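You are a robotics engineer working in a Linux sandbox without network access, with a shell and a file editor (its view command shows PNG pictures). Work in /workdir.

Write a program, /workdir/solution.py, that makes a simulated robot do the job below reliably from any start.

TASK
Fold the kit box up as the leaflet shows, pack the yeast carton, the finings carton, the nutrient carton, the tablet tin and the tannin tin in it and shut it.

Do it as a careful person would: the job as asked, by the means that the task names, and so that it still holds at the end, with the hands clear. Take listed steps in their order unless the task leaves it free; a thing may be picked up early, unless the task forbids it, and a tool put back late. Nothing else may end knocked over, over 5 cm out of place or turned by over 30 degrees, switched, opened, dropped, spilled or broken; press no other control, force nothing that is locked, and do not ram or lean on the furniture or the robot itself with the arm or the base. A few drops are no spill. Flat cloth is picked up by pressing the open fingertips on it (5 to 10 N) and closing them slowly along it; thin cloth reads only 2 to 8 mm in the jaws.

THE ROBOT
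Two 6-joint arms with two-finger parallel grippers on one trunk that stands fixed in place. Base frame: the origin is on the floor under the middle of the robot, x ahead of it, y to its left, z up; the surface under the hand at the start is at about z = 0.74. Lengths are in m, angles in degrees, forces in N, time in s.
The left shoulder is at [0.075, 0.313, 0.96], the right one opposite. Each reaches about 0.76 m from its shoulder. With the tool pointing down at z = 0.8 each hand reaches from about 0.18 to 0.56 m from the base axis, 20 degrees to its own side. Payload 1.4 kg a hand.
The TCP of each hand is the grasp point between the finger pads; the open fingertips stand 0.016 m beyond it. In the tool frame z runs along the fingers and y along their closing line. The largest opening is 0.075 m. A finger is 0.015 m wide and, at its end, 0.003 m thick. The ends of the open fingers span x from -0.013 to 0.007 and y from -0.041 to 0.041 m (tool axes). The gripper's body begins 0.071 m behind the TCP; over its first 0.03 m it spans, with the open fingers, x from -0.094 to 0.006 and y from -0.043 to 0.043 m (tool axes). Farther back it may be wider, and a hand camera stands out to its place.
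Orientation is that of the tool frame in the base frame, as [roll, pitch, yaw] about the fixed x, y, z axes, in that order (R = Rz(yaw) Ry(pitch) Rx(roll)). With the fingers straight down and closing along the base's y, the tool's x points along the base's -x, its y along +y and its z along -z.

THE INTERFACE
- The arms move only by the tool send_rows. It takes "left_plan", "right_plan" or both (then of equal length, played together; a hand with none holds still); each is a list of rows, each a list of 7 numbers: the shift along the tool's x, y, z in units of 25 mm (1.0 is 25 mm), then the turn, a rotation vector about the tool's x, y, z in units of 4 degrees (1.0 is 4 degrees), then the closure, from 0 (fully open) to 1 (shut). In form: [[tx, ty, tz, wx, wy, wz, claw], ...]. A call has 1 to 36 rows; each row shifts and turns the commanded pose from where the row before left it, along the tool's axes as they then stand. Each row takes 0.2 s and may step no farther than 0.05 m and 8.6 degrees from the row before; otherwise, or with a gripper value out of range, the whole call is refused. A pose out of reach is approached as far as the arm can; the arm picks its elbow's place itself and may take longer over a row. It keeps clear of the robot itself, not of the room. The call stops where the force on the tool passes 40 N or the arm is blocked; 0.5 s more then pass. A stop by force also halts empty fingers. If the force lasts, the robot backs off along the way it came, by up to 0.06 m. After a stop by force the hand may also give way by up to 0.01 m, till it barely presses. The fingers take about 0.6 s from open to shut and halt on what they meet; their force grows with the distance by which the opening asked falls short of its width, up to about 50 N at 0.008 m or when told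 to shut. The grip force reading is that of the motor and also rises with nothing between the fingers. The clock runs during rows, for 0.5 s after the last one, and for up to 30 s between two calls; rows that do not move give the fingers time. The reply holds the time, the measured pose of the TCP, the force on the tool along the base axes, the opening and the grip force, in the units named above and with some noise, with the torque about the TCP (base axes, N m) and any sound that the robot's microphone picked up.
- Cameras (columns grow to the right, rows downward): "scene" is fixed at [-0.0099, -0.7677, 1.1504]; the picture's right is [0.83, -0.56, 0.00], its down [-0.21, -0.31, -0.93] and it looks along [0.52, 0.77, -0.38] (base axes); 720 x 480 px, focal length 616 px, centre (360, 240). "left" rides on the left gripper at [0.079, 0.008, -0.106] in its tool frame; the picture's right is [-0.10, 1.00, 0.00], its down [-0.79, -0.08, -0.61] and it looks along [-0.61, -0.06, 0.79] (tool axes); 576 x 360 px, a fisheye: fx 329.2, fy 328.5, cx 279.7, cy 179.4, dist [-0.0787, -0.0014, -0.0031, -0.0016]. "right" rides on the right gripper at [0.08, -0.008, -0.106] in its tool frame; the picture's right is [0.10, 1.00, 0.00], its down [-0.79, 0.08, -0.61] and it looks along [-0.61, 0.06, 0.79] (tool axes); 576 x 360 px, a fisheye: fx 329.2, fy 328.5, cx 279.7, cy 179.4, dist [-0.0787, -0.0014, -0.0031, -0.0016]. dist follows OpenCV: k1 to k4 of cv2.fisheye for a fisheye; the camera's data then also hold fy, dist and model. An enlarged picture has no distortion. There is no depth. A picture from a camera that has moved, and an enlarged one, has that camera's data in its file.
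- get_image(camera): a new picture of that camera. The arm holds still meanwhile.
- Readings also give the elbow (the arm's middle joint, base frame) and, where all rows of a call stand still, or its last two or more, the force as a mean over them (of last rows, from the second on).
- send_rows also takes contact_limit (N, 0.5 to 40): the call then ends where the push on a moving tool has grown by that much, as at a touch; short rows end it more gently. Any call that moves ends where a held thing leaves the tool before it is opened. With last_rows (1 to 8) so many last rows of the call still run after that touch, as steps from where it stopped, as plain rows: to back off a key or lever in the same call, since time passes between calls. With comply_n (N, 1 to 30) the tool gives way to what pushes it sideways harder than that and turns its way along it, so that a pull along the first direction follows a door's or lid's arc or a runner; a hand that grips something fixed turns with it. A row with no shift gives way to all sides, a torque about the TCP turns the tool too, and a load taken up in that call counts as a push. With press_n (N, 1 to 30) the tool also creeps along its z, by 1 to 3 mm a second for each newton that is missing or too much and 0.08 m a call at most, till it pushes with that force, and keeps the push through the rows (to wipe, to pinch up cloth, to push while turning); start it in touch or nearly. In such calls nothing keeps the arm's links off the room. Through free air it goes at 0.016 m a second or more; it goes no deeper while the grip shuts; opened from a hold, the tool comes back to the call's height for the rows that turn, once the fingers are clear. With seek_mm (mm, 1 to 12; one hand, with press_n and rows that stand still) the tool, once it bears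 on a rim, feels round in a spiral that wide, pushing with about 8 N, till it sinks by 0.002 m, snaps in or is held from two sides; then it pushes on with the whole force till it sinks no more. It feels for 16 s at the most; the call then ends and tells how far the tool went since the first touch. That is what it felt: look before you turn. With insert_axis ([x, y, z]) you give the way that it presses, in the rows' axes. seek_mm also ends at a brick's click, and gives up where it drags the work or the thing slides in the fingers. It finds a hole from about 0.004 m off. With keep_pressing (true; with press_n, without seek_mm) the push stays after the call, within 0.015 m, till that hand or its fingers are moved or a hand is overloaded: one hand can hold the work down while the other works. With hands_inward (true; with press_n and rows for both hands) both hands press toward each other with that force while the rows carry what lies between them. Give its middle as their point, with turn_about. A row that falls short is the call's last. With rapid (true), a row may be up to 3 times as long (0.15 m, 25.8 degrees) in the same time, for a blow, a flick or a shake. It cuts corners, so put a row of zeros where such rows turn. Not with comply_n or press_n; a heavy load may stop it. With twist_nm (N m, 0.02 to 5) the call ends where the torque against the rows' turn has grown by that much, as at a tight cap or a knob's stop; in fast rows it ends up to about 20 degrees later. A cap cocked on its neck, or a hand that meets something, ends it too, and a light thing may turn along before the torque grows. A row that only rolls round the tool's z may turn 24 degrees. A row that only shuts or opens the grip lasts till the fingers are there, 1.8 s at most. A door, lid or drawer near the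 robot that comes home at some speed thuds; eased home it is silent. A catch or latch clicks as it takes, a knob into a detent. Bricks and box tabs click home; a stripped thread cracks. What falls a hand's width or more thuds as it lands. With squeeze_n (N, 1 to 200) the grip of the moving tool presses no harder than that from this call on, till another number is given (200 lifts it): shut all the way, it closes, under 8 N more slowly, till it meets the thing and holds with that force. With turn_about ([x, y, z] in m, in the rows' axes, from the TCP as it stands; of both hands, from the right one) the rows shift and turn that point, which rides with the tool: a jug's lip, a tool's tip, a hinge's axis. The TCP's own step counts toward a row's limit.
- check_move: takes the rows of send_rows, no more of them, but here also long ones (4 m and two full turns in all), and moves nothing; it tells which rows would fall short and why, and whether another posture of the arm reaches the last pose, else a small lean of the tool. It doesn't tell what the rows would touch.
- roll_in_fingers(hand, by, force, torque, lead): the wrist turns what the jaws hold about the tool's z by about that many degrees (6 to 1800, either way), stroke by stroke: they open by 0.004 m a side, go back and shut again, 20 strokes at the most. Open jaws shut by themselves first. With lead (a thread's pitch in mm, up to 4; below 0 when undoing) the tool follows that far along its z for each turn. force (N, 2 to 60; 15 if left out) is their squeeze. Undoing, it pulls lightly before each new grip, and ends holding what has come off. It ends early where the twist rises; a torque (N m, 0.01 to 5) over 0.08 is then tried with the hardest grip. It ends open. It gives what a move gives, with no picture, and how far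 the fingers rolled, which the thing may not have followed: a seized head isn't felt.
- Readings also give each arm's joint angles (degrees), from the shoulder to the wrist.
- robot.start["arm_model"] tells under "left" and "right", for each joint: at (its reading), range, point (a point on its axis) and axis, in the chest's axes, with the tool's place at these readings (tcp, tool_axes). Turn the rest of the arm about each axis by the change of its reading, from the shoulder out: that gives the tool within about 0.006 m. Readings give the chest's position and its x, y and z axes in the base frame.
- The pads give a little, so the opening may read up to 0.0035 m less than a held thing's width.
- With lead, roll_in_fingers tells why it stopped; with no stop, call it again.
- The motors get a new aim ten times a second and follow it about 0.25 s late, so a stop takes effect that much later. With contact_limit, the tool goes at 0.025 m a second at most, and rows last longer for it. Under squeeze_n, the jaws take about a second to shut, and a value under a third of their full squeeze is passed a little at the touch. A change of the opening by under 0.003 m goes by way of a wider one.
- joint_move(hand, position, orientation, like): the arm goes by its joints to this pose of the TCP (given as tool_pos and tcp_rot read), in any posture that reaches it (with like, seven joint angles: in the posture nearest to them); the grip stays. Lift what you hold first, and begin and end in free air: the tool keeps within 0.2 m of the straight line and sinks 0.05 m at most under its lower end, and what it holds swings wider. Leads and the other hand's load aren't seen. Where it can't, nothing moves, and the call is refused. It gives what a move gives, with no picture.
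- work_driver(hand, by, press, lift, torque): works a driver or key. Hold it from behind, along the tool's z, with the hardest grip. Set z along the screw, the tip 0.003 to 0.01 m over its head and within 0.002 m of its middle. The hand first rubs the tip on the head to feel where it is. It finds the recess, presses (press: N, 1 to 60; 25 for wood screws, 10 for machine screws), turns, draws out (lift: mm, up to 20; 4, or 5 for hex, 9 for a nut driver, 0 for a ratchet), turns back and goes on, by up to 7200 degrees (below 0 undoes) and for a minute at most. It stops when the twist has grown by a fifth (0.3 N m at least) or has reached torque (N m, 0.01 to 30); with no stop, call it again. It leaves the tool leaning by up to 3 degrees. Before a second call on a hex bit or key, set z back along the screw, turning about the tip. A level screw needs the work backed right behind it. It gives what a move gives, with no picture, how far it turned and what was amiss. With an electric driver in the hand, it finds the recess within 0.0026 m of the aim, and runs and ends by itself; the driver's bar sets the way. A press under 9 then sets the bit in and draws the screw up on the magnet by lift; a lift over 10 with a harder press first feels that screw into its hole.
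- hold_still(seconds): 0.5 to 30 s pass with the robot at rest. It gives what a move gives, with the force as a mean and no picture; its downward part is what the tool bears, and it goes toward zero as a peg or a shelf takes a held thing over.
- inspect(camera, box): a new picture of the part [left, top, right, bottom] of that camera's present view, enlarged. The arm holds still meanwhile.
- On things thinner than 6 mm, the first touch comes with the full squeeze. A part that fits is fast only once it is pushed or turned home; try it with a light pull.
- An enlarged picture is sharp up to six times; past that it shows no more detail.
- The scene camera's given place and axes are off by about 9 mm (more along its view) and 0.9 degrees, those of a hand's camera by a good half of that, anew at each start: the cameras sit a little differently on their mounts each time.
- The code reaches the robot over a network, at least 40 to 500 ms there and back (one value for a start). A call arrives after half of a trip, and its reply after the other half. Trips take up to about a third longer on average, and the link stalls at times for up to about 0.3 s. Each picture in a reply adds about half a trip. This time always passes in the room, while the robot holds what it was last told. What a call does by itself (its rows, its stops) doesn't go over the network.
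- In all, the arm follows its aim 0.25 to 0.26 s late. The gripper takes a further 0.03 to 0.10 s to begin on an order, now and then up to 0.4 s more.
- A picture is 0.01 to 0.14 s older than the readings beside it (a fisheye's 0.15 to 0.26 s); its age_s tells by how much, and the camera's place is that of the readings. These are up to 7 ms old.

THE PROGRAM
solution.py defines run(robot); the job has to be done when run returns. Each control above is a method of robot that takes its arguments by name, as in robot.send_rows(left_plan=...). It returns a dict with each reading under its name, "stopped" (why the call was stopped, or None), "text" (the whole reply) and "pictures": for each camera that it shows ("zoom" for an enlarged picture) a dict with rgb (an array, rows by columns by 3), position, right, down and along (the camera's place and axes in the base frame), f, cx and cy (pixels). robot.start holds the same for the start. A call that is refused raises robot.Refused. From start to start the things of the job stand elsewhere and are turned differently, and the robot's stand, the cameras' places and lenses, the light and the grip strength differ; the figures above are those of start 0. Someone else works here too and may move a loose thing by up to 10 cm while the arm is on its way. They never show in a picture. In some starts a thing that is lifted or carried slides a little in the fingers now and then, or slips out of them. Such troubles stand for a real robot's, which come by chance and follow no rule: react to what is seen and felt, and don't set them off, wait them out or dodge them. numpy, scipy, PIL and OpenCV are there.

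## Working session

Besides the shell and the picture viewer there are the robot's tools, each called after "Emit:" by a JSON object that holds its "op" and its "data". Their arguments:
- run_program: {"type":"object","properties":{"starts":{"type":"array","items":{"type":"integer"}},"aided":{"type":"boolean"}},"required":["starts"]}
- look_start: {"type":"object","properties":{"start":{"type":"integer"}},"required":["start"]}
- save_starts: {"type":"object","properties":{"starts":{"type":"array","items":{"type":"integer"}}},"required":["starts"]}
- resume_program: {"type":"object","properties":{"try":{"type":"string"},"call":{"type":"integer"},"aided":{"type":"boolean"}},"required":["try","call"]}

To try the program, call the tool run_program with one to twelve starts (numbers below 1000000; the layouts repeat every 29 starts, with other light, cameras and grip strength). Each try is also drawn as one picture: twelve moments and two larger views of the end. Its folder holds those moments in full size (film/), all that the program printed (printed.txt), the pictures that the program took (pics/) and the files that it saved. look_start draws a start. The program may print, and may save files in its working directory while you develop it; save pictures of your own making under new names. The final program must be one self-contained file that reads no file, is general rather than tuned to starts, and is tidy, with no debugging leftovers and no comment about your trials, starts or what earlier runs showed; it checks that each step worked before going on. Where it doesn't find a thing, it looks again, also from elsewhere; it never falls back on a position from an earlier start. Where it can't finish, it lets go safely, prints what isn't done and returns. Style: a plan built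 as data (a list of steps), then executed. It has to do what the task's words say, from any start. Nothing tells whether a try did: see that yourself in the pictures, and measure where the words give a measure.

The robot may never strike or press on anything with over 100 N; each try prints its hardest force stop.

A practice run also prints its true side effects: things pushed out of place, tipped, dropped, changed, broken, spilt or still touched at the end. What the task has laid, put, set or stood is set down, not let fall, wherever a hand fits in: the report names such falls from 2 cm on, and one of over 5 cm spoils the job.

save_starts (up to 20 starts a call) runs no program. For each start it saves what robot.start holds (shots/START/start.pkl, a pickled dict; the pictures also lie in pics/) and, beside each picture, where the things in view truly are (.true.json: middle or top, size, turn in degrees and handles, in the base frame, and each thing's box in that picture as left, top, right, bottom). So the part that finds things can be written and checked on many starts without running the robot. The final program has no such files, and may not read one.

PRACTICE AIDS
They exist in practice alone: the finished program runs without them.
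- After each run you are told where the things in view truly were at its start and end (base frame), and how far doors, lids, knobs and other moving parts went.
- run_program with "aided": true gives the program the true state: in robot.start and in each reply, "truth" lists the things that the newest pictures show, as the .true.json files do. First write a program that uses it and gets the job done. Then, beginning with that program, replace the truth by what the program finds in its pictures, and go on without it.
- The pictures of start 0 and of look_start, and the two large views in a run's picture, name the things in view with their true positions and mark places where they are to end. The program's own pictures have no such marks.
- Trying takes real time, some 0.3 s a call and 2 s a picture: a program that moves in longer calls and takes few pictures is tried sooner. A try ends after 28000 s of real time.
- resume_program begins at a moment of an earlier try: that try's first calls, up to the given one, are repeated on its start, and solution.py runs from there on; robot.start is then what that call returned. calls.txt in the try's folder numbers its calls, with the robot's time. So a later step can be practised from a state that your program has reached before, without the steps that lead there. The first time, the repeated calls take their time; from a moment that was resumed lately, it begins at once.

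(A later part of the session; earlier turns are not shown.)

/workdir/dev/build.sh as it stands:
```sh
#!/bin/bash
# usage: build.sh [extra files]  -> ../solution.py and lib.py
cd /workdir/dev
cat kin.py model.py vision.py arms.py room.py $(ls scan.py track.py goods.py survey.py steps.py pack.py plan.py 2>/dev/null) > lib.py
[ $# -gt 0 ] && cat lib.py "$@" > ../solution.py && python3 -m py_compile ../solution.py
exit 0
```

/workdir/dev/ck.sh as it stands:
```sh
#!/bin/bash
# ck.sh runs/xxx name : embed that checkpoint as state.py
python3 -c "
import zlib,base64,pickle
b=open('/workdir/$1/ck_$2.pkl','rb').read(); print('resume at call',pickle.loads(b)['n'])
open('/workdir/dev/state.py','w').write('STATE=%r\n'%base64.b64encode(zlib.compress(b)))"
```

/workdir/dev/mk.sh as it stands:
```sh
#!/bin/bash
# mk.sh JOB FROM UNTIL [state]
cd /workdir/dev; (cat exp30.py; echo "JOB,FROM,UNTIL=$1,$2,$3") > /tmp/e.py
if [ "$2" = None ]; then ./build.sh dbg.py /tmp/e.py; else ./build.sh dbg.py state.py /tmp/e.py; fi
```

```bash
cd /workdir/dev; cat pack.py; awk '/^# STEP 16/{p=1} p' ../runs/075_start23/trace.txt | grep -v "travel\|sight\| view" | sed 's/ m([^)]*)//' | cut -c1-140 | head -40
```

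```text
# ---------------------------------------------------------------- packing
def grip_way(frame, opening, lean, cant, camera_side):
    """Open fingers round a thing that stands on this frame, closing along the frame's y."""
    slant = turn([0, 1, 0], lean) @ turn([1, 0, 0], cant)
    tool = hand(slant @ [0.003 * camera_side, 0, -0.008], slant @ -UP, slant @ [camera_side, 0, 0])
    return Way(frame @ pose(position=(0.004 - hand_points(tool, opening)[:, 2].min()) * UP) @ tool, opening)


class Transfer:
    """A way to take a thing, which stays where it is when the box is moved, and the ways to set it down in the box."""

    def __init__(self, taking, ease, settings, box):
        self.taking, self.ease, self.settings, self.slabs = taking, ease, settings, panel_slabs(box)

    def rate(self, room, motions=np.eye(4)[None]):
        points, back = room.postures(self.taking.arm, self.taking.ways)[1], np.linalg.inv(motions)
        points = np.einsum('mij,wpj->mwpi', back[:, :3, :3], points) + back[:, None, None, :3, 3]
        clear = np.min([(slab.distance(points) - GIRTH).min((1, 2)) for slab in self.slabs], 0)
        setting = np.max([setting.rate(room, motions) for setting in self.settings], 0)
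        return np.minimum(self.ease, np.minimum(10 * (clear - 0.012), setting) - self.taking.cost)


class Later:
    """Stands for work that may wait for another move of the box."""

    @staticmethod
    def rate(_, motions):
        return np.full(len(motions), 0.04)


class Packer:
    """Moves the goods from wherever they lie to their places in the box."""
    OVER = 0.085      # how high a thing is carried

    def __init__(self, job):
        self.job, self.box, self.room, self.mover = job, job.box, job.room, job.mover
        self.tray = job.room.things['tray']
        self.goods, self.packed = {}, set()

    def look(self, arm, target, distance):
        """Look down on a spot and note the goods that lie there."""
        picture, camera = self.job.view(arm, target, (distance, distance + 0.04),
                                        lambda cameras: -12 * np.linalg.norm((cameras[:, :3, 3] - target)[:, :2], axis=1))
        found = {name: find_good(name, picture, camera, arm.card, self.box.table + CARD) for name in GOODS}
        found = {name: good for name, good in found.items() if good and good.misfit < 0.004}
        self.goods.update(found)
        return found

    def nearer_arm(self, point):
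        return self.job.left if point[1] > -0.05 else self.job.right

    def find(self, name):
        """Look where the thing was last seen, then on the tray, in the box and all over the table."""
        spots = [self.goods[name].frame[:3, 3]] if name in self.goods else []
        spots += [self.tray.frame[:3, 3], self.box.frame()[:3, 3]]
        spots += sorted((np.array([x, y, self.box.table]) for x in (0.3, 0.5) for y in (-0.35, -0.1, 0.15, 0.38)),
                        key=lambda spot: np.linalg.norm(spot - spots[0]))
        self.goods.pop(name, None)
        for spot in spots:
            arm = self.nearer_arm(spot)
            self.job.park(self.job.other(arm))
            if name in self.look(arm, spot, 0.27):
                return self.goods[name]
        return None

    def is_packed(self, good):
        return (np.abs(apply(inv(self.box.frame()) @ good.frame, good.corners())[:, :2]) < (0.09, 0.066)).all()

    def setting_options(self, name, arm, width, lean, camera_side):
        ways = [grip_way(self.box.frame() @ pose(turn(UP, yaw), [*GOODS[name][2], CARD]), width + 0.012, lean, 0, camera_side) for yaw in (0, 180)]
        return [Option(arm, [lifted(way, self.OVER), way], self.box) for way in ways]

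    def taking_options(self, good):
        others = [other.slab() for name, other in self.goods.items() if name != good.name and name not in self.packed]
        options = []
        for yaw in range(0, 180, 30 if good.round else 90):
            width = good.size[0 if yaw == 90 else 1]
            for arm, lean, cant, side in itertools.product(self.job.arms, (0, 15, -15, 30, -30), (0, 12, -12), (1, -1)) if width < 0.058 else ():
                way = grip_way(good.frame @ pose(turn(UP, yaw)), min(width + 0.022, FULL_OPENING), lean, cant, side)
                cost = abs(lean) / 1000 + abs(cant) / 250 + 4 * (width - good.size[:2].min()) + 0.015 * self.job.tried[good.name, arm.side, lean, side]
                option = Option(arm, [lifted(way, 0.06), way], self.box, PANELS, cost, width=width, lean=lean, side=side)
                option.keep_off(others)
                options.append(option)
        return options

    def transfers(self, good, most=14):
        """The best ways to take a thing, at most two for each way that the hand then holds it."""
        self.room.things.pop('tray')
        rated = sorted(((option.rate(self.room)[0], option) for option in self.taking_options(good)), key=lambda pair: -pair[0])
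        self.room.things['tray'] = self.tray
        transfers, counts = [], Counter()
        for ease, taking in rated:
            hold = taking.arm, taking.how['width'], taking.how['lean'], taking.how['side']
            counts[hold] += 1
            if counts[hold] <= 2 and len(transfers) < most:
                transfers.append(Transfer(taking, ease, self.setting_options(good.name, *hold), self.box))
        return transfers

    def carry(self, good):
        """Take a thing, if it still lies where it was seen, and set it down in the box."""
        job, mover = self.job, self.mover
        transfer = job.best(self.transfers(good, 40))
        taking, setting = transfer.taking, job.best(transfer.settings)
        arm, width, way = taking.arm, taking.how['width'], taking.ways[1]
        job.robot.say(good.name, arm.side, transfer.rate(self.room), taking.how, good.misfit * 1000)
        job.tried[good.name, arm.side, taking.how['lean'], taking.how['side']] += 1
        job.park(job.other(arm))
        job.travel(arm, Way(lifted(way, 0.06).tool, FULL_OPENING))
        again = find_good(good.name, job.robot.get_image(camera=arm.side)['pictures'][arm.side], arm.camera(), arm.card, self.box.table + CARD)
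        if again is None or again.misfit > 0.004:
            return
        self.goods[good.name], shift = again, (again.frame - good.frame)[:3, 3]
        job.robot.say('  shift', shift * 1000, again.misfit * 1000)
        if np.linalg.norm(shift) > 0.025 or not good.round and abs(again.frame[:3, 0] @ good.frame[:3, 1]) > 0.3:
            return
        way = Way(pose(position=shift) @ way.tool, way.opening)
        mover.line(arm, lifted(way, 0.028), 0.012, free=True)
        mover.trim(arm, 0.002)
        mover.line(arm, way, 0.008)
        job.squeeze(arm, Way(way.tool, 0.0), 25)
        if abs(arm.opening - width) > 0.007:
            mover.follow(arm, [way], rest=4)
            mover.line(arm, lifted(way, 0.06), free=True)
            return
        mover.line(arm, Way(lifted(way, self.OVER).tool, 0.0), 0.012)
        above, way = (Way(way.tool, 0.0) for way in setting.ways)
        job.travel(arm, above, 0.035)
        if arm.opening < width - 0.007:
            return
        mover.line(arm, lifted(way, 0.03), 0.012)
        mover.trim(arm, 0.002)
        mover.follow(arm, between(mover.here(arm), way, 0.006) + [Way(way.tool, 0.0, -2.5 * UP)], rest=2)
        rests = Way(arm.tool(), 0.0)
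        mover.follow(arm, [rests] + [Way(rests.tool, setting.ways[1].opening)], rest=5)
        mover.line(arm, setting.ways[0], 0.012, free=True)
        self.goods[good.name] = Good(good.name, self.box.frame() @ pose(position=[*GOODS[good.name][2], CARD]), good.size, 0.0)

    def pack(self, name):
        for attempt in range(8):
            good = self.find(name)
            if good is None or self.is_packed(good):
                self.packed.add(name)
                return good is not None
            self.packed.discard(name)
            if attempt:
                self.job.locate(self.nearer_arm(self.box.frame()[:3, 3]))
            if self.job.best(self.transfers(good, 40)).rate(self.room)[0] < 0.03:
                self.job.arrange(self.transfers(good, 24), *[self.transfers(other, 8) + [Later] for other in self.goods.values()
                                                             if other is not good and other.name not in self.packed])
            self.carry(good)
        return False

    def check(self):
        """Look into the box once more, and fetch what is not there."""
        spot = self.box.frame()[:3, 3]
        self.job.park(self.job.other(self.nearer_arm(spot)))
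        seen = self.look(self.nearer_arm(spot), spot, 0.27)
        return all(name in seen and self.is_packed(seen[name]) or self.pack(name) for name in GOODS)
# STEP 16 pack the nutrient carton nutrient carton
966 play R(-48,-11,203) z(17,-21) F(-1,-1,-1) o74.9 g0
967 play R(27,380,202) z(0,0) F(-2,2,0) o74.9 g0
968 play R(33,377,174) z(1,-0) F(-1,1,1) o74.9 g0
969 play L(24,-233,126) z(1,-22) F(2,-2,-0) o74.8 g0
971 play L(75,-642,180) z(0,0) F(-2,-0,1) o74.8 g0
972 play R(30,379,203) z(-0,1) F(1,-0,-1) o74.9 g0
973 play R(7,-1,204) z(-1,21) F(2,2,-1) o74.9 g0
974 play R(8,-1,124) z(-1,22) F(0,1,1) o74.9 g0
# nutrient carton right [0.09] {width: np.float64(0.05), lean: 15, side: 1} 1.28
976 play R(64,-168,74) z(-2,-15) F(-1,-1,-0) o74.9 g0
977 carry get_image
#   shift [ 3.48 -1.5   0.  ] 0.42
978 play R(63,-166,39) z(-1,-15) F(0,-0,0) o72.1 g0
979 play R(61,-164,36) z(-1,-15) F(2,0,-0) o72.1 g0
980 play R(60,-165,9) z(-1,-14) F(-0,-0,4) o72.1 g0
981 play R(61,-167,9) z(-1,-15) F(1,-0,5) o49.6 g21
982 play R(59,-165,95) z(-1,-15) F(-0,-1,-1) o49.6 g21
983 play R(59,-165,124) z(-1,-16) F(-0,1,-2) o49.6 g21
984 play R(-3,33,122) z(-15,-0) F(-2,-2,0) o49.6 g21
985 play R(0,34,88) z(-14,0) F(-0,-1,-0) o49.6 g22
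986 play R(-1,34,36) z(-15,1) F(0,-0,2) o49.6 g21
987 play R(-2,34,36) z(-15,1) F(-1,-0,-1) o49.6 g21
988 play R(3,34,6) z(-14,0) F(-0,2,8) o49.6 g21
989 play R(2,38,6) z(-14,1) F(-1,1,3) o62.3 g0
990 play R(-4,33,97) z(-15,-0) F(-1,-1,-2) o62.3 g0 lid=-0
991 play R(-6,24,128) z(22,1) F(3,1,-0) o74.4 g0
993 play R(-3,27,193) z(17,-2) F(0,-0,-0) o74.4 g0
994 play R(30,382,200) z(0,0) F(-2,-0,1) o74.4 g0
995 play R(33,380,175) z(1,0) F(-0,-1,1) o74.4 g0
996 play L(25,-231,126) z(1,-22) F(2,-1,-1) o74.8 g0
998 play L(74,-640,181) z(-0,-0) F(-1,-2,1) o74.8 g0
999 play R(32,381,202) z(0,1) F(-1,-0,-0) o74.4 g0
1000 play R(5,-1,204) z(-1,21) F(2,3,-0) o74.4 g0
1001 play R(8,-2,129) z(-1,22) F(1,0,1) o74.4 g0
1003 play R(49,-42,126) z(-1,22) F(0,3,-1) o74.4 g0
1005 play R(28,170,165) z(19,22) F(-2,-0,-1) o74.4 g0
1007 play R(-129,-51,120) z(-21,19) F(1,2,-0) o74.4 g0
1009 play R(-163,151,157) z(-2,39) F(3,2,-0) o74.4 g0
1011 play R(-163,153,206) z(-3,38) F(0,-0,-2) o74.4 g0
```

```bash
cd /workdir/dev; n=$(./ck.sh runs/074_start19 cal|awk '{print $4}'); ./mk.sh Aided 0 10; time STOPS=1 python3 mock.py runs/074_start19 $n 2>&1 | tail -8 | cut -c1-300
```

```text
  STOP 301 row 1 (left hand): the arm was blocked
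  STOP 343 row 1 (left hand): the arm was blocked
  STOP 386 row 1 (left hand): the arm was blocked
  STOP 428 row 1 (right hand): the arm was blocked
  STOP 471 row 1 (left hand): the arm was blocked
0:162 1:183 2:206 3:221 4:234 5:234 6:234 7:255 8:275 9:487
real 51 cpu 51 clock 102.4
mock calls 405
real	0m51.363s
user	0m49.977s
sys	0m1.201s
```

```bash
cd /workdir/dev; ./mk.sh Aided None 10
```

```text
(no output)
```

Emit:
{"op": "run_program", "data": {"starts": [0,1,2,4,6,7,9,11,20,22,24,27], "aided": true}}

```text
start 0: the program ran to its end; ended at 1580 s after 684 calls; force stops 1, the hardest at 40 N; side effects: none; picture: runs/082_start0/film.png
truly, at the start (base frame, m): kit box middle [0.34, -0.196, 0.741], turned 10.0 degrees; yeast carton middle [0.448, 0.194, 0.754], turned 77.0 degrees; kit box inside top [0.339, -0.195, 0.743], turned 10.0 degrees; finings carton middle [0.528, 0.218, 0.755], turned 77.0 degrees; nutrient carton middle [0.588, 0.16, 0.755], turned 77.0 degrees; tablet tin middle [0.47, 0.285, 0.755], turned 77.0 degrees; tannin tin middle [0.61, 0.251, 0.755], turned 77.0 degrees; kit box back wall middle [0.322, -0.092, 0.741], turned to -0.0 degrees (shut 90.0, open 0.0); kit box lid middle [0.305, 0.008, 0.741], turned to 0.0 degrees (shut 90.0, open 0.0); kit box left back ear middle [0.198, -0.113, 0.741], turned to 0.0 degrees (shut 90.0, open 0.0); kit box right back ear middle [0.446, -0.071, 0.741], turned to 0.0 degrees (shut 90.0, open 0.0); kit box left side middle [0.215, -0.218, 0.741], turned to 0.0 degrees (shut 90.0, open 0.0); kit box left lid wing middle [0.19, -0.009, 0.741], turned to 0.0 degrees (shut 90.0, open 0.0); kit box right side middle [0.464, -0.175, 0.741], turned to 0.0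 degrees (shut 90.0, open 0.0); kit box right lid wing middle [0.418, 0.031, 0.741], turned to 0.0 degrees (shut 90.0, open 0.0); kit box front wall middle [0.358, -0.301, 0.741], turned to -0.0 degrees (shut 90.0, open 0.0)
truly, at the end (base frame, m): kit box middle [0.408, -0.184, 0.741], turned -3.0 degrees; yeast carton middle [0.449, 0.208, 0.754], turned 74.0 degrees; kit box inside top [0.408, -0.182, 0.743], turned -3.0 degrees; finings carton middle [0.53, 0.23, 0.755], turned 74.0 degrees; nutrient carton middle [0.587, 0.17, 0.755], turned 74.0 degrees; tablet tin middle [0.474, 0.298, 0.755], turned 74.0 degrees; tannin tin middle [0.613, 0.26, 0.755], turned 74.0 degrees; kit box wall top middle [0.402, -0.297, 0.782], turned to 49.7 degrees (shut 90.0, open 0.0); kit box inner wall middle [0.403, -0.274, 0.794], turned to 60.2 degrees (shut 90.0, open 0.0); kit box left front ear middle [0.328, -0.262, 0.769], turned to 81.3 degrees (shut 90.0, open 0.0); kit box front wall middle [0.403, -0.282, 0.76], turned to 48.4 degrees (shut 90.0, open 0.0); kit box right front ear middle [0.48, -0.271, 0.77], turned to 79.7 degrees (shut 90.0, open 0.0); kit box left side middle [0.304, -0.178, 0.766], turned to 83.4 degrees (shut 90.0, open 0.0); kit box right side middle [0.513, -0.189, 0.766], turned to 81.5 degrees (shut 90.0, open 0.0)
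truly, parts that move: kit box back wall turns from 90 (shut) to 0 (open) degrees: -0 at the start, -1.4 to 7.5 on the way, -0 at the end; kit box lid turns from 90 (shut) to 0 (open) degrees: 0 at the start, -0.3 to 0.1 on the way, 0 at the end; kit box left back ear turns from 90 (shut) to 0 (open) degrees: 0 at the start, -21.5 to 116.9 on the way, 59.3 at the end; kit box right back ear turns from 90 (shut) to 0 (open) degrees: 0 at the start, -14.7 to 143 on the way, 58.3 at the end; kit box left side turns from 90 (shut) to 0 (open) degrees: 0 at the start, 0 to 145.7 on the way, 83.4 at the end; kit box left lid wing turns from 90 (shut) to 0 (open) degrees: 0 at the start, 0 to 0.5 on the way, 0.4 at the end; kit box right side turns from 90 (shut) to 0 (open) degrees: 0 at the start, 0 to 143.3 on the way, 81.5 at the end; kit box right lid wing turns from 90 (shut) to 0 (open) degrees: 0 at the start, 0 to 0.2 on the way, 0.2 at the end
blank True 3 [ 336. -188.] 12 (340, -196, 741, 10.0, 0)
room 57 edge 0.155 [(array([0.5, 0.2]), -14), (array([ 0.5, -0.2]), -13)]
  STOP 81 row 1 (right hand): the force on the tool passed its limit at 40 N 
  STOP 129 row 8 (right hand): the arm was blocked (hand on something outside)
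FAILED 9 roll the front wall over and lock its tabs [] {'box': (408, -184, 741, -3.0, 0), 'back ear-': 59.3, 'back ear+': 58.3, 'side-': 83.4, 'wing-': 0.4, 'side+': 81.5, 'front': 48.4, 'top': 49.7, 'front ear-': 81.3, 'inner': 60.2, 'front ear+': 79.7}
0:218 1:248 2:276 3:306 4:335 5:345 6:368 7:401 8:460 9:673
real 1547 cpu 149 clock 1580.2

start 1: the program ran to its end; ended at 1124 s after 504 calls; force stops 2, the hardest at 40 N; side effects: none; picture: runs/082_start1/film.png
truly, at the start (base frame, m): kit box middle [0.412, -0.04, 0.741], turned 179.0 degrees; yeast carton middle [0.472, 0.225, 0.754], turned 170.0 degrees; kit box inside top [0.412, -0.042, 0.743], turned 179.0 degrees; finings carton middle [0.443, 0.303, 0.755], turned 170.0 degrees; nutrient carton middle [0.498, 0.367, 0.755], turned 170.0 degrees; tablet tin middle [0.379, 0.242, 0.755], turned 170.0 degrees; tannin tin middle [0.405, 0.384, 0.755], turned 170.0 degrees; kit box right side middle [0.286, -0.037, 0.741], turned to 0.0 degrees (shut 90.0, open 0.0); kit box right front ear middle [0.289, 0.07, 0.741], turned to -0.0 degrees (shut 90.0, open 0.0); kit box right back ear middle [0.284, -0.143, 0.741], turned to 0.0 degrees (shut 90.0, open 0.0); kit box front wall middle [0.415, 0.066, 0.741], turned to -0.0 degrees (shut 90.0, open 0.0); kit box wall top middle [0.415, 0.094, 0.741], turned to -0.0 degrees (shut 90.0, open 0.0); goods tray middle [0.443, 0.303, 0.746], turned 170.0 degrees; kit box inner wall middle [0.416, 0.121, 0.741], turned to -0.0 degrees (shut 90.0, open 0.0); kit box back wall middle [0.41, -0.147, 0.741], turned to -0.0 degrees (shut 90.0, open 0.0); kit box right lid wing middle [0.292, -0.248, 0.741], turned to 0.0 degrees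 (shut 90.0, open 0.0)
truly, at the end (base frame, m): kit box middle [0.406, -0.055, 0.741], turned 170.0 degrees; yeast carton middle [0.472, 0.225, 0.754], turned 170.0 degrees; kit box inside top [0.406, -0.057, 0.743], turned 170.0 degrees; finings carton middle [0.443, 0.303, 0.755], turned 170.0 degrees; nutrient carton middle [0.498, 0.367, 0.755], turned 170.0 degrees; tablet tin middle [0.379, 0.242, 0.755], turned 170.0 degrees; tannin tin middle [0.405, 0.384, 0.755], turned 170.0 degrees; kit box lid flap middle [0.351, -0.354, 0.742], turned to 0.0 degrees (shut 90.0, open 0.0); goods tray middle [0.443, 0.303, 0.746], turned 170.0 degrees; kit box lid middle [0.369, -0.259, 0.741], turned to -0.0 degrees (shut 90.0, open 0.0); kit box right lid wing middle [0.254, -0.241, 0.742], turned to 0.2 degrees (shut 90.0, open 0.0); kit box left lid wing middle [0.482, -0.283, 0.742], turned to 0.2 degrees (shut 90.0, open 0.0); kit box back wall middle [0.387, -0.16, 0.741], turned to -0.0 degrees (shut 90.0, open 0.0); kit box right back ear middle [0.315, -0.128, 0.766], turned to 67.9 degrees (shut 90.0, open 0.0); kit box left back ear middle [0.465, -0.153, 0.766], turned to 74.4 degrees (shut 90.0, open 0.0)
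truly, parts that move: kit box right side turns from 90 (shut) to 0 (open) degrees: 0 at the start, 0 to 142.5 on the way, 89 at the end; kit box right front ear turns from 90 (shut) to 0 (open) degrees: -0 at the start, -15.5 to 133.8 on the way, 89.6 at the end; kit box right back ear turns from 90 (shut) to 0 (open) degrees: 0 at the start, -15.5 to 132 on the way, 67.9 at the end; kit box front wall turns from 90 (shut) to 0 (open) degrees: -0 at the start, -0.2 to 90.5 on the way, 89.5 at the end; kit box wall top turns from 90 (shut) to 0 (open) degrees: -0 at the start, -0.1 to 109.7 on the way, 81.8 at the end; kit box inner wall turns from 90 (shut) to 0 (open) degrees: -0 at the start, -1.6 to 111.6 on the way, 97.3 at the end; kit box back wall turns from 90 (shut) to 0 (open) degrees: -0 at the start, -0.6 to 1.3 on the way, -0 at the end; kit box right lid wing turns from 90 (shut) to 0 (open) degrees: 0 at the start, 0 to 0.2 on the way, 0.2 at the end
blank True 3 [420. -32.] 180 (412, -40, 741, 179.0, 0)
room 57 edge 0.185 [(array([0.4, 0.3]), -10), (array([ 0.6, -0.1]), -11)]
  STOP 217 row 3 (right hand): the force on the tool passed its limit at 40 N 
  STOP 227 row 9 (right hand): the force on the tool passed its limit at 40 N 
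0:264 1:290 2:318 3:333 4:348 5:357 6:357 7:403 8:437 9:499
real 1129 cpu 108 clock 1123.8

start 2: the program ran to its end; ended at 1400 s after 681 calls; force stops 3, the hardest at 43 N; side effects: none; picture: runs/082_start2/film.png
truly, at the start (base frame, m): kit box middle [0.294, -0.079, 0.741], turned -167.0 degrees; yeast carton middle [0.286, 0.257, 0.754], turned 63.0 degrees; kit box inside top [0.295, -0.081, 0.743], turned -167.0 degrees; finings carton middle [0.369, 0.262, 0.755], turned 63.0 degrees; nutrient carton middle [0.415, 0.192, 0.755], turned 63.0 degrees; tablet tin middle [0.328, 0.341, 0.755], turned 63.0 degrees; tannin tin middle [0.457, 0.276, 0.755], turned 63.0 degrees; kit box front wall middle [0.271, 0.025, 0.741], turned to -0.0 degrees (shut 90.0, open 0.0); kit box wall top middle [0.265, 0.052, 0.741], turned to -0.0 degrees (shut 90.0, open 0.0); goods tray middle [0.369, 0.262, 0.746], turned 63.0 degrees; kit box inner wall middle [0.259, 0.079, 0.741], turned to -0.0 degrees (shut 90.0, open 0.0); kit box right front ear middle [0.148, -0.002, 0.741], turned to -0.0 degrees (shut 90.0, open 0.0); kit box left front ear middle [0.394, 0.053, 0.741], turned to -0.0 degrees (shut 90.0, open 0.0); kit box right side middle [0.171, -0.107, 0.741], turned to 0.0 degrees (shut 90.0, open 0.0); kit box left side middle [0.417, -0.051, 0.741], turned to 0.0 degrees (shut 90.0, open 0.0); kit box back wall middle [0.317, -0.183, 0.741], turned to -0.0 degrees (shut 90.0, open 0.0)
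truly, at the end (base frame, m): kit box middle [0.372, -0.117, 0.742], turned 158.0 degrees; yeast carton middle [0.286, 0.257, 0.754], turned 63.0 degrees; kit box inside top [0.372, -0.119, 0.743], turned 158.0 degrees; finings carton middle [0.369, 0.262, 0.755], turned 63.0 degrees; nutrient carton middle [0.415, 0.192, 0.755], turned 63.0 degrees; tablet tin middle [0.328, 0.341, 0.755], turned 63.0 degrees; tannin tin middle [0.457, 0.276, 0.755], turned 63.0 degrees; kit box lid flap middle [0.258, -0.399, 0.742], turned to 0.1 degrees (shut 90.0, open 0.0); kit box left lid wing middle [0.401, -0.356, 0.742], turned to 0.1 degrees (shut 90.0, open 0.0); kit box lid middle [0.294, -0.309, 0.741], turned to 0.0 degrees (shut 90.0, open 0.0); goods tray middle [0.369, 0.262, 0.746], turned 63.0 degrees; kit box right lid wing middle [0.186, -0.269, 0.742], turned to 1.2 degrees (shut 90.0, open 0.0); kit box left back ear middle [0.41, -0.225, 0.766], turned to 74.0 degrees (shut 90.0, open 0.0); kit box back wall middle [0.332, -0.216, 0.741], turned to -0.0 degrees (shut 90.0, open 0.0); kit box right back ear middle [0.266, -0.173, 0.766], turned to 61.1 degrees (shut 90.0, open 0.0); kit box left side middle [0.467, -0.155, 0.766], turned to 88.8 degrees (shut 90.0, open 0.0)
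truly, parts that move: kit box front wall turns from 90 (shut) to 0 (open) degrees: -0 at the start, -0.3 to 90.6 on the way, 89.5 at the end; kit box wall top turns from 90 (shut) to 0 (open) degrees: -0 at the start, -0.1 to 109.5 on the way, 80 at the end; kit box inner wall turns from 90 (shut) to 0 (open) degrees: -0 at the start, -1.1 to 112.6 on the way, 99 at the end; kit box right front ear turns from 90 (shut) to 0 (open) degrees: -0 at the start, -15.7 to 131.6 on the way, 89.6 at the end; kit box left front ear turns from 90 (shut) to 0 (open) degrees: -0 at the start, -11 to 135.1 on the way, 89.6 at the end; kit box right side turns from 90 (shut) to 0 (open) degrees: 0 at the start, 0 to 141.9 on the way, 88.8 at the end; kit box left side turns from 90 (shut) to 0 (open) degrees: 0 at the start, 0 to 141.3 on the way, 88.8 at the end; kit box back wall turns from 90 (shut) to 0 (open) degrees: -0 at the start, -1.3 to 4.4 on the way, -0 at the end
blank True 3 [312. -62.] 192 (294, -79, 741, -167.0, 0)
room 59 edge 0.116 [(array([0.4, 0.3]), 62), (array([ 0.5, -0.2]), -5)]
  STOP 113 row 7 (right hand): the force on the tool passed its limit at 40 N 
  STOP 536 row 5 (right hand): the force on the tool passed its limit at 43 N 
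  STOP 551 row 4 (right hand): the force on the tool passed its limit at 40 N 
0:238 1:265 2:294 3:329 4:357 5:366 6:385 7:426 8:461 9:649
real 1406 cpu 114 clock 1400.0

start 4: the program ran to its end; ended at 1272 s after 484 calls; force stops 2, the hardest at 40 N; side effects: none; picture: runs/082_start4/film.png
truly, at the start (base frame, m): kit box middle [0.454, -0.101, 0.741], turned -179.0 degrees; yeast carton middle [0.423, 0.4, 0.754], turned -19.0 degrees; kit box inside top [0.454, -0.103, 0.743], turned -179.0 degrees; finings carton middle [0.44, 0.318, 0.755], turned -19.0 degrees; nutrient carton middle [0.377, 0.263, 0.755], turned -19.0 degrees; tablet tin middle [0.512, 0.37, 0.755], turned -19.0 degrees; tannin tin middle [0.466, 0.233, 0.755], turned -19.0 degrees; kit box right front ear middle [0.326, 0.004, 0.741], turned to -0.0 degrees (shut 90.0, open 0.0); kit box right side middle [0.328, -0.103, 0.741], turned to 0.0 degrees (shut 90.0, open 0.0); kit box front wall middle [0.452, 0.005, 0.741], turned to -0.0 degrees (shut 90.0, open 0.0); kit box wall top middle [0.452, 0.033, 0.741], turned to -0.0 degrees (shut 90.0, open 0.0); kit box right back ear middle [0.33, -0.209, 0.741], turned to 0.0 degrees (shut 90.0, open 0.0); kit box inner wall middle [0.451, 0.061, 0.741], turned to -0.0 degrees (shut 90.0, open 0.0); kit box back wall middle [0.456, -0.207, 0.741], turned to -0.0 degrees (shut 90.0, open 0.0); kit box right lid wing middle [0.342, -0.313, 0.741], turned to 0.0 degrees (shut 90.0, open 0.0); kit box left front ear middle [0.578, 0.009, 0.741], turned to -0.0 degrees (shut 90.0, open 0.0)
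truly, at the end (base frame, m): kit box middle [0.388, -0.058, 0.741], turned -172.0 degrees; yeast carton middle [0.423, 0.4, 0.754], turned -19.0 degrees; kit box inside top [0.388, -0.06, 0.743], turned -172.0 degrees; finings carton middle [0.44, 0.318, 0.755], turned -19.0 degrees; nutrient carton middle [0.377, 0.263, 0.755], turned -19.0 degrees; tablet tin middle [0.512, 0.37, 0.755], turned -19.0 degrees; tannin tin middle [0.466, 0.233, 0.755], turned -19.0 degrees; kit box lid flap middle [0.428, -0.36, 0.742], turned to 0.1 degrees (shut 90.0, open 0.0); goods tray middle [0.44, 0.318, 0.746], turned -19.0 degrees; kit box right lid wing middle [0.301, -0.282, 0.742], turned to 0.1 degrees (shut 90.0, open 0.0); kit box lid middle [0.415, -0.264, 0.741], turned to -0.0 degrees (shut 90.0, open 0.0); kit box left lid wing middle [0.531, -0.251, 0.742], turned to 0.1 degrees (shut 90.0, open 0.0); kit box right back ear middle [0.324, -0.157, 0.766], turned to 67.0 degrees (shut 90.0, open 0.0); kit box back wall middle [0.402, -0.164, 0.741], turned to 0.0 degrees (shut 90.0, open 0.0)
truly, parts that move: kit box right front ear turns from 90 (shut) to 0 (open) degrees: -0 at the start, -10 to 131.6 on the way, 89.6 at the end; kit box right side turns from 90 (shut) to 0 (open) degrees: 0 at the start, 0 to 139.4 on the way, 89.7 at the end; kit box front wall turns from 90 (shut) to 0 (open) degrees: -0 at the start, -0.2 to 90.5 on the way, 89.4 at the end; kit box wall top turns from 90 (shut) to 0 (open) degrees: -0 at the start, -0.2 to 106.5 on the way, 92.9 at the end; kit box right back ear turns from 90 (shut) to 0 (open) degrees: 0 at the start, -9.9 to 129.5 on the way, 67 at the end; kit box inner wall turns from 90 (shut) to 0 (open) degrees: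 -0 at the start, -0 to 111 on the way, 86.3 at the end; kit box back wall turns from 90 (shut) to 0 (open) degrees: -0 at the start, -0.3 to 7.7 on the way, 0 at the end; kit box right lid wing turns from 90 (shut) to 0 (open) degrees: 0 at the start, 0 to 0.2 on the way, 0.1 at the end
blank True 3 [456. -80.] 180 (454, -101, 741, -179.0, 0)
room 57 edge 0.24 [(array([0.4, 0.3]), -18), (array([ 0.7, -0.2]), 13)]
  STOP 145 row 12 (right hand): the force on the tool passed its limit at 40 N 
  STOP 182 row 2 (right hand): the force on the tool passed its limit at 40 N 
  STOP 195 row 8 (right hand): the arm was blocked (hand on something outside)
  STOP 208 row 8 (right hand): the arm was blocked
  STOP 222 row 8 (right hand): the arm was blocked (hand on something outside)
0:229 1:257 2:271 3:285 4:301 5:310 6:321 7:369 8:391 9:483
real 1219 cpu 118 clock 1271.3

start 6: the program ran to its end; ended at 1956 s after 888 calls; force stops 3, the hardest at 46 N; side effects: none; picture: runs/082_start6/film.png
truly, at the start (base frame, m): kit box middle [0.301, -0.288, 0.741], turned 172.0 degrees; yeast carton middle [0.479, 0.107, 0.754], turned 161.0 degrees; kit box inside top [0.301, -0.289, 0.743], turned 172.0 degrees; finings carton middle [0.462, 0.189, 0.755], turned 161.0 degrees; nutrient carton middle [0.525, 0.243, 0.755], turned 161.0 degrees; tablet tin middle [0.39, 0.137, 0.755], turned 161.0 degrees; tannin tin middle [0.436, 0.274, 0.755], turned 161.0 degrees; kit box inner wall middle [0.324, -0.128, 0.741], turned to -0.0 degrees (shut 90.0, open 0.0); kit box wall top middle [0.32, -0.155, 0.741], turned to -0.0 degrees (shut 90.0, open 0.0); kit box front wall middle [0.316, -0.182, 0.741], turned to -0.0 degrees (shut 90.0, open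 0.0); kit box right front ear middle [0.192, -0.164, 0.741], turned to -0.0 degrees (shut 90.0, open 0.0); kit box left front ear middle [0.441, -0.199, 0.741], turned to -0.0 degrees (shut 90.0, open 0.0); kit box right side middle [0.177, -0.27, 0.741], turned to 0.0 degrees (shut 90.0, open 0.0); kit box left side middle [0.426, -0.305, 0.741], turned to 0.0 degrees (shut 90.0, open 0.0); kit box back wall middle [0.287, -0.393, 0.741], turned to -0.0 degrees (shut 90.0, open 0.0); kit box right back ear middle [0.162, -0.375, 0.741], turned to 0.0 degrees (shut 90.0, open 0.0)
truly, at the end (base frame, m): kit box middle [0.303, -0.161, 0.741], turned -177.0 degrees; yeast carton middle [0.479, 0.107, 0.754], turned 161.0 degrees; kit box inside top [0.303, -0.162, 0.743], turned -177.0 degrees; finings carton middle [0.462, 0.189, 0.755], turned 161.0 degrees; nutrient carton middle [0.525, 0.243, 0.755], turned 161.0 degrees; tablet tin middle [0.39, 0.137, 0.755], turned 161.0 degrees; tannin tin middle [0.436, 0.274, 0.755], turned 161.0 degrees; kit box lid flap middle [0.318, -0.464, 0.742], turned to 0.0 degrees (shut 90.0, open 0.0); kit box lid middle [0.313, -0.368, 0.741], turned to 0.0 degrees (shut 90.0, open 0.0); kit box right lid wing middle [0.198, -0.376, 0.742], turned to 0.2 degrees (shut 90.0, open 0.0); kit box left lid wing middle [0.429, -0.365, 0.742], turned to 0.1 degrees (shut 90.0, open 0.0); kit box back wall middle [0.308, -0.267, 0.741], turned to -0.0 degrees (shut 90.0, open 0.0); kit box right back ear middle [0.231, -0.253, 0.766], turned to 66.5 degrees (shut 90.0, open 0.0); kit box left back ear middle [0.383, -0.242, 0.766], turned to 74.2 degrees (shut 90.0, open 0.0); kit box leaflet middle [0.648, -0.338, 0.873], turned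 -93.0 degrees; kit box right side middle [0.201, -0.166, 0.766], turned to 89.4 degrees (shut 90.0, open 0.0)
truly, parts that move: kit box inner wall turns from 90 (shut) to 0 (open) degrees: -0 at the start, -0.4 to 112 on the way, 99.2 at the end; kit box wall top turns from 90 (shut) to 0 (open) degrees: -0 at the start, -0 to 97.3 on the way, 79.8 at the end; kit box front wall turns from 90 (shut) to 0 (open) degrees: -0 at the start, -1.8 to 90.5 on the way, 89.5 at the end; kit box right front ear turns from 90 (shut) to 0 (open) degrees: -0 at the start, -22 to 125.4 on the way, 89.6 at the end; kit box left front ear turns from 90 (shut) to 0 (open) degrees: -0 at the start, -11.1 to 140.4 on the way, 89.6 at the end; kit box right side turns from 90 (shut) to 0 (open) degrees: 0 at the start, 0 to 145.9 on the way, 89.4 at the end; kit box left side turns from 90 (shut) to 0 (open) degrees: 0 at the start, 0 to 139.7 on the way, 88.8 at the end; kit box back wall turns from 90 (shut) to 0 (open) degrees: -0 at the start, -1.3 to 6.5 on the way, -0 at the end
blank True 3 [ 306. -272.] 172 (301, -288, 741, 172.0, 0)
room 57 edge 0.091 [(array([0.4, 0.1]), 38), (array([ 0.5, -0.3]), -5)]
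  STOP 295 row 8 (right hand): the arm was blocked (hand on something outside)
  STOP 296 row 11 (right hand): the arm was blocked (hand on something outside)
  STOP 309 row 8 (right hand): the arm was blocked (hand on something outside)
  STOP 312 row 5 (right hand): the force on the tool passed its limit at 46 N 
  STOP 364 row 6 (right hand): the force on the tool passed its limit at 40 N 
  STOP 378 row 2 (right hand): the force on the tool passed its limit at 40 N 
0:471 1:500 2:529 3:558 4:588 5:588 6:610 7:695 8:755 9:886
real 1851 cpu 157 clock 1956.1

start 7: the program ran to its end; ended at 1522 s after 572 calls; force stops 1, the hardest at 40 N; side effects: none; picture: runs/082_start7/film.png
truly, at the start (base frame, m): kit box middle [0.476, -0.212, 0.741], turned -174.0 degrees; yeast carton middle [0.537, 0.094, 0.754], turned 130.0 degrees; kit box inside top [0.476, -0.213, 0.743], turned -174.0 degrees; finings carton middle [0.566, 0.172, 0.755], turned 130.0 degrees; nutrient carton middle [0.648, 0.185, 0.755], turned 130.0 degrees; tablet tin middle [0.477, 0.166, 0.755], turned 130.0 degrees; tannin tin middle [0.588, 0.258, 0.755], turned 130.0 degrees; kit box right front ear middle [0.339, -0.118, 0.741], turned to -0.0 degrees (shut 90.0, open 0.0); kit box wall top middle [0.461, -0.078, 0.741], turned to -0.0 degrees (shut 90.0, open 0.0); kit box inner wall middle [0.458, -0.051, 0.741], turned to -0.0 degrees (shut 90.0, open 0.0); kit box front wall middle [0.464, -0.106, 0.741], turned to -0.0 degrees (shut 90.0, open 0.0); kit box right side middle [0.35, -0.225, 0.741], turned to 0.0 degrees (shut 90.0, open 0.0); kit box right back ear middle [0.362, -0.33, 0.741], turned to 0.0 degrees (shut 90.0, open 0.0); kit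 box left front ear middle [0.589, -0.091, 0.741], turned to -0.0 degrees (shut 90.0, open 0.0); kit box back wall middle [0.487, -0.317, 0.741], turned to -0.0 degrees (shut 90.0, open 0.0); kit box left side middle [0.601, -0.198, 0.741], turned to 0.0 degrees (shut 90.0, open 0.0)
truly, at the end (base frame, m): kit box middle [0.399, -0.106, 0.742], turned -155.0 degrees; yeast carton middle [0.537, 0.094, 0.754], turned 130.0 degrees; kit box inside top [0.4, -0.107, 0.743], turned -155.0 degrees; finings carton middle [0.566, 0.172, 0.755], turned 130.0 degrees; nutrient carton middle [0.648, 0.185, 0.755], turned 130.0 degrees; tablet tin middle [0.477, 0.166, 0.755], turned 130.0 degrees; tannin tin middle [0.588, 0.258, 0.755], turned 130.0 degrees; kit box right lid wing middle [0.382, -0.345, 0.742], turned to 0.1 degrees (shut 90.0, open 0.0); kit box lid flap middle [0.526, -0.381, 0.742], turned to 0.0 degrees (shut 90.0, open 0.0); kit box right back ear middle [0.367, -0.219, 0.766], turned to 66.4 degrees (shut 90.0, open 0.0); kit box lid middle [0.486, -0.294, 0.741], turned to 0.0 degrees (shut 90.0, open 0.0); kit box back wall middle [0.444, -0.202, 0.742], turned to -0.0 degrees (shut 90.0, open 0.0); kit box right side middle [0.306, -0.148, 0.766], turned to 88.9 degrees (shut 90.0, open 0.0)
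truly, parts that move: kit box right front ear turns from 90 (shut) to 0 (open) degrees: -0 at the start, -17.8 to 130.9 on the way, 89.6 at the end; kit box wall top turns from 90 (shut) to 0 (open) degrees: -0 at the start, -0.6 to 97.5 on the way, 80.5 at the end; kit box inner wall turns from 90 (shut) to 0 (open) degrees: -0 at the start, -0.3 to 112.5 on the way, 98.6 at the end; kit box front wall turns from 90 (shut) to 0 (open) degrees: -0 at the start, -0.1 to 90.5 on the way, 89.5 at the end; kit box right side turns from 90 (shut) to 0 (open) degrees: 0 at the start, 0 to 144.1 on the way, 88.9 at the end; kit box right back ear turns from 90 (shut) to 0 (open) degrees: 0 at the start, -18.1 to 132.7 on the way, 66.4 at the end; kit box left front ear turns from 90 (shut) to 0 (open) degrees: -0 at the start, -13.6 to 144.6 on the way, 89.6 at the end; kit box back wall turns from 90 (shut) to 0 (open) degrees: -0 at the start, -0.9 to 6.3 on the way, -0 at the end
blank True 3 [ 480. -212.] 184 (476, -212, 741, -174.0, 0)
room 57 edge 0.245 [(array([0.6, 0.2]), -50), (array([ 0.7, -0.3]), -7)]
  STOP 252 row 7 (right hand): the arm was blocked (hand on something outside)
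  STOP 253 row 9 (right hand): the arm was blocked
  STOP 255 row 2 (right hand): the force on the tool passed its limit at 40 N 
  STOP 281 row 7 (right hand): the arm was blocked (hand on something outside)
  STOP 282 row 11 (right hand): the arm was blocked (hand on something outside)
  STOP 294 row 9 (right hand): the arm was blocked (hand on something outside)
  STOP 296 row 7 (right hand): the arm was blocked (hand on something outside)
  STOP 297 row 10 (right hand): the arm was blocked (hand on something outside)
GROSS 479 crease_top [ 4. -1. -0.] {'top': -31}
0:303 1:330 2:345 3:359 4:374 5:383 6:392 7:437 8:479 9:571
real 1433 cpu 136 clock 1521.8

start 9: the program ran to its end; ended at 1470 s after 588 calls; force stops 1, the hardest at 40 N; side effects: none; picture: runs/082_start9/film.png
truly, at the start (base frame, m): kit box middle [0.331, -0.194, 0.741], turned 154.0 degrees; yeast carton middle [0.433, 0.175, 0.754], turned 45.0 degrees; kit box inside top [0.33, -0.195, 0.743], turned 154.0 degrees; finings carton middle [0.514, 0.154, 0.755], turned 45.0 degrees; nutrient carton middle [0.535, 0.073, 0.755], turned 45.0 degrees; tablet tin middle [0.5, 0.242, 0.755], turned 45.0 degrees; tannin tin middle [0.602, 0.14, 0.755], turned 45.0 degrees; kit box front wall middle [0.378, -0.098, 0.741], turned to -0.0 degrees (shut 90.0, open 0.0); kit box right front ear middle [0.266, -0.042, 0.741], turned to -0.0 degrees (shut 90.0, open 0.0); kit box wall top middle [0.391, -0.073, 0.741], turned to -0.0 degrees (shut 90.0, open 0.0); kit box right side middle [0.218, -0.138, 0.741], turned to 0.0 degrees (shut 90.0, open 0.0); kit box inner wall middle [0.403, -0.049, 0.741], turned to -0.0 degrees (shut 90.0, open 0.0); kit box back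 wall middle [0.284, -0.289, 0.741], turned to -0.0 degrees (shut 90.0, open 0.0); goods tray middle [0.514, 0.154, 0.746], turned 45.0 degrees; kit box right back ear middle [0.171, -0.233, 0.741], turned to 0.0 degrees (shut 90.0, open 0.0); kit box left front ear middle [0.492, -0.153, 0.741], turned to -0.0 degrees (shut 90.0, open 0.0)
truly, at the end (base frame, m): kit box middle [0.326, -0.11, 0.741], turned -175.0 degrees; yeast carton middle [0.433, 0.175, 0.754], turned 45.0 degrees; kit box inside top [0.326, -0.112, 0.743], turned -175.0 degrees; finings carton middle [0.514, 0.154, 0.755], turned 45.0 degrees; nutrient carton middle [0.535, 0.073, 0.755], turned 45.0 degrees; tablet tin middle [0.5, 0.242, 0.755], turned 45.0 degrees; tannin tin middle [0.602, 0.14, 0.755], turned 45.0 degrees; kit box lid flap middle [0.35, -0.413, 0.742], turned to 0.0 degrees (shut 90.0, open 0.0); kit box right lid wing middle [0.227, -0.329, 0.742], turned to 0.1 degrees (shut 90.0, open 0.0); kit box lid middle [0.342, -0.317, 0.741], turned to -0.0 degrees (shut 90.0, open 0.0); kit box left lid wing middle [0.458, -0.311, 0.742], turned to 0.2 degrees (shut 90.0, open 0.0); kit box right back ear middle [0.256, -0.207, 0.766], turned to 62.7 degrees (shut 90.0, open 0.0); kit box back wall middle [0.334, -0.216, 0.741], turned to 0.0 degrees (shut 90.0, open 0.0); kit box left back ear middle [0.407, -0.187, 0.766], turned to 79.9 degrees (shut 90.0, open 0.0); kit box right side middle [0.224, -0.118, 0.766], turned to 89.1 degrees (shut 90.0, open 0.0)
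truly, parts that move: kit box front wall turns from 90 (shut) to 0 (open) degrees: -0 at the start, -0.1 to 90.5 on the way, 89.5 at the end; kit box right front ear turns from 90 (shut) to 0 (open) degrees: -0 at the start, -21.6 to 128.8 on the way, 89.6 at the end; kit box wall top turns from 90 (shut) to 0 (open) degrees: -0 at the start, -0.5 to 97.1 on the way, 80.3 at the end; kit box right side turns from 90 (shut) to 0 (open) degrees: 0 at the start, 0 to 146.2 on the way, 89.1 at the end; kit box inner wall turns from 90 (shut) to 0 (open) degrees: -0 at the start, -0.4 to 113.1 on the way, 98.8 at the end; kit box back wall turns from 90 (shut) to 0 (open) degrees: -0 at the start, -1.2 to 5.3 on the way, 0 at the end; kit box right back ear turns from 90 (shut) to 0 (open) degrees: 0 at the start, -22 to 122.8 on the way, 62.7 at the end; kit box left front ear turns from 90 (shut) to 0 (open) degrees: -0 at the start, -11.7 to 140 on the way, 89.6 at the end
blank True 3 [ 330. -200.] 152 (331, -194, 741, 154.0, 0)
room 58 edge 0.072 [(array([0.5, 0.2]), 42), (array([ 0.6, -0.2]), -1)]
  STOP 137 row 8 (right hand): the force on the tool passed its limit at 40 N 
0:233 1:248 2:278 3:293 4:323 5:332 6:341 7:442 8:478 9:587
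real 1393 cpu 129 clock 1470.2

start 11: the program ran to its end; ended at 1589 s after 714 calls; force stops 3, the hardest at 40 N; side effects: none; picture: runs/082_start11/film.png
truly, at the start (base frame, m): kit box middle [0.427, -0.236, 0.741], turned -160.0 degrees; yeast carton middle [0.477, 0.034, 0.754], turned 128.0 degrees; kit box inside top [0.428, -0.238, 0.743], turned -160.0 degrees; finings carton middle [0.508, 0.112, 0.755], turned 128.0 degrees; nutrient carton middle [0.591, 0.123, 0.755], turned 128.0 degrees; tablet tin middle [0.42, 0.108, 0.755], turned 128.0 degrees; tannin tin middle [0.533, 0.197, 0.755], turned 128.0 degrees; kit box front wall middle [0.39, -0.136, 0.741], turned to -0.0 degrees (shut 90.0, open 0.0); kit box wall top middle [0.381, -0.11, 0.741], turned to -0.0 degrees (shut 90.0, open 0.0); kit box inner wall middle [0.371, -0.084, 0.741], turned to -0.0 degrees (shut 90.0, open 0.0); kit box right front ear middle [0.272, -0.179, 0.741], turned to -0.0 degrees (shut 90.0, open 0.0); kit box right side middle [0.309, -0.28, 0.741], turned to 0.0 degrees (shut 90.0, open 0.0); kit box left front ear middle [0.508, -0.092, 0.741], turned to -0.0 degrees (shut 90.0, open 0.0); kit box left side middle [0.546, -0.192, 0.741], turned to 0.0 degrees (shut 90.0, open 0.0); kit box back wall middle [0.464, -0.336, 0.741], turned to -0.0 degrees (shut 90.0, open 0.0); kit box right back ear middle [0.346, -0.379, 0.741], turned to 0.0 degrees (shut 90.0, open 0.0)
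truly, at the end (base frame, m): kit box middle [0.342, -0.123, 0.741], turned -162.0 degrees; yeast carton middle [0.478, 0.034, 0.754], turned 128.0 degrees; kit box inside top [0.342, -0.125, 0.743], turned -162.0 degrees; finings carton middle [0.509, 0.112, 0.755], turned 128.0 degrees; nutrient carton middle [0.592, 0.124, 0.755], turned 128.0 degrees; tablet tin middle [0.42, 0.108, 0.755], turned 128.0 degrees; tannin tin middle [0.533, 0.197, 0.755], turned 128.0 degrees; kit box right lid wing middle [0.296, -0.359, 0.742], turned to 0.2 degrees (shut 90.0, open 0.0); kit box lid flap middle [0.435, -0.412, 0.742], turned to 0.0 degrees (shut 90.0, open 0.0); kit box lid middle [0.405, -0.32, 0.741], turned to -0.0 degrees (shut 90.0, open 0.0); kit box right back ear middle [0.296, -0.23, 0.766], turned to 69.8 degrees (shut 90.0, open 0.0); kit box back wall middle [0.374, -0.224, 0.741], turned to 0.0 degrees (shut 90.0, open 0.0); kit box left lid wing middle [0.516, -0.288, 0.742], turned to 0.2 degrees (shut 90.0, open 0.0); kit box right side middle [0.244, -0.154, 0.766], turned to 88.9 degrees (shut 90.0, open 0.0); kit box left back ear middle [0.439, -0.18, 0.767], turned to 77.2 degrees (shut 90.0, open 0.0)
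truly, parts that move: kit box front wall turns from 90 (shut) to 0 (open) degrees: -0 at the start, -0.2 to 92.2 on the way, 89.5 at the end; kit box wall top turns from 90 (shut) to 0 (open) degrees: -0 at the start, -0 to 112.3 on the way, 80.5 at the end; kit box inner wall turns from 90 (shut) to 0 (open) degrees: -0 at the start, -0.6 to 110.6 on the way, 98.5 at the end; kit box right front ear turns from 90 (shut) to 0 (open) degrees: -0 at the start, -12.2 to 137.8 on the way, 89.6 at the end; kit box right side turns from 90 (shut) to 0 (open) degrees: 0 at the start, 0 to 141.3 on the way, 88.9 at the end; kit box left front ear turns from 90 (shut) to 0 (open) degrees: -0 at the start, -10.9 to 141.8 on the way, 89.6 at the end; kit box left side turns from 90 (shut) to 0 (open) degrees: 0 at the start, 0 to 141.6 on the way, 88.9 at the end; kit box back wall turns from 90 (shut) to 0 (open) degrees: -0 at the start, -1.5 to 9.6 on the way, 0 at the end
blank True 3 [ 420. -260.] 196 (427, -236, 741, -160.0, 0)
room 60 edge 0.257 [(array([0.5, 0.1]), -50), (array([ 0.7, -0.4]), 3)]
  STOP 245 row 6 (right hand): the arm was blocked (hand on something outside)
  STOP 246 row 9 (right hand): the arm was blocked (hand on something outside)
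  STOP 249 row 2 (right hand): the force on the tool passed its limit at 40 N 
  STOP 274 row 7 (right hand): the arm was blocked (hand on something outside)
  STOP 275 row 11 (right hand): the arm was blocked (hand on something outside)
  STOP 276 row 11 (right hand): the arm was blocked (hand on something outside)
  STOP 582 row 4 (left hand): the force on the tool passed its limit at 40 N 
  STOP 610 row 1 (left hand): the force on the tool passed its limit at 40 N 
0:281 1:309 2:337 3:351 4:366 5:375 6:375 7:417 8:461 9:708
real 1598 cpu 138 clock 1588.9

start 20: the program ran to its end; ended at 1080 s after 463 calls; force stops 0; side effects: none; picture: runs/082_start20/film.png
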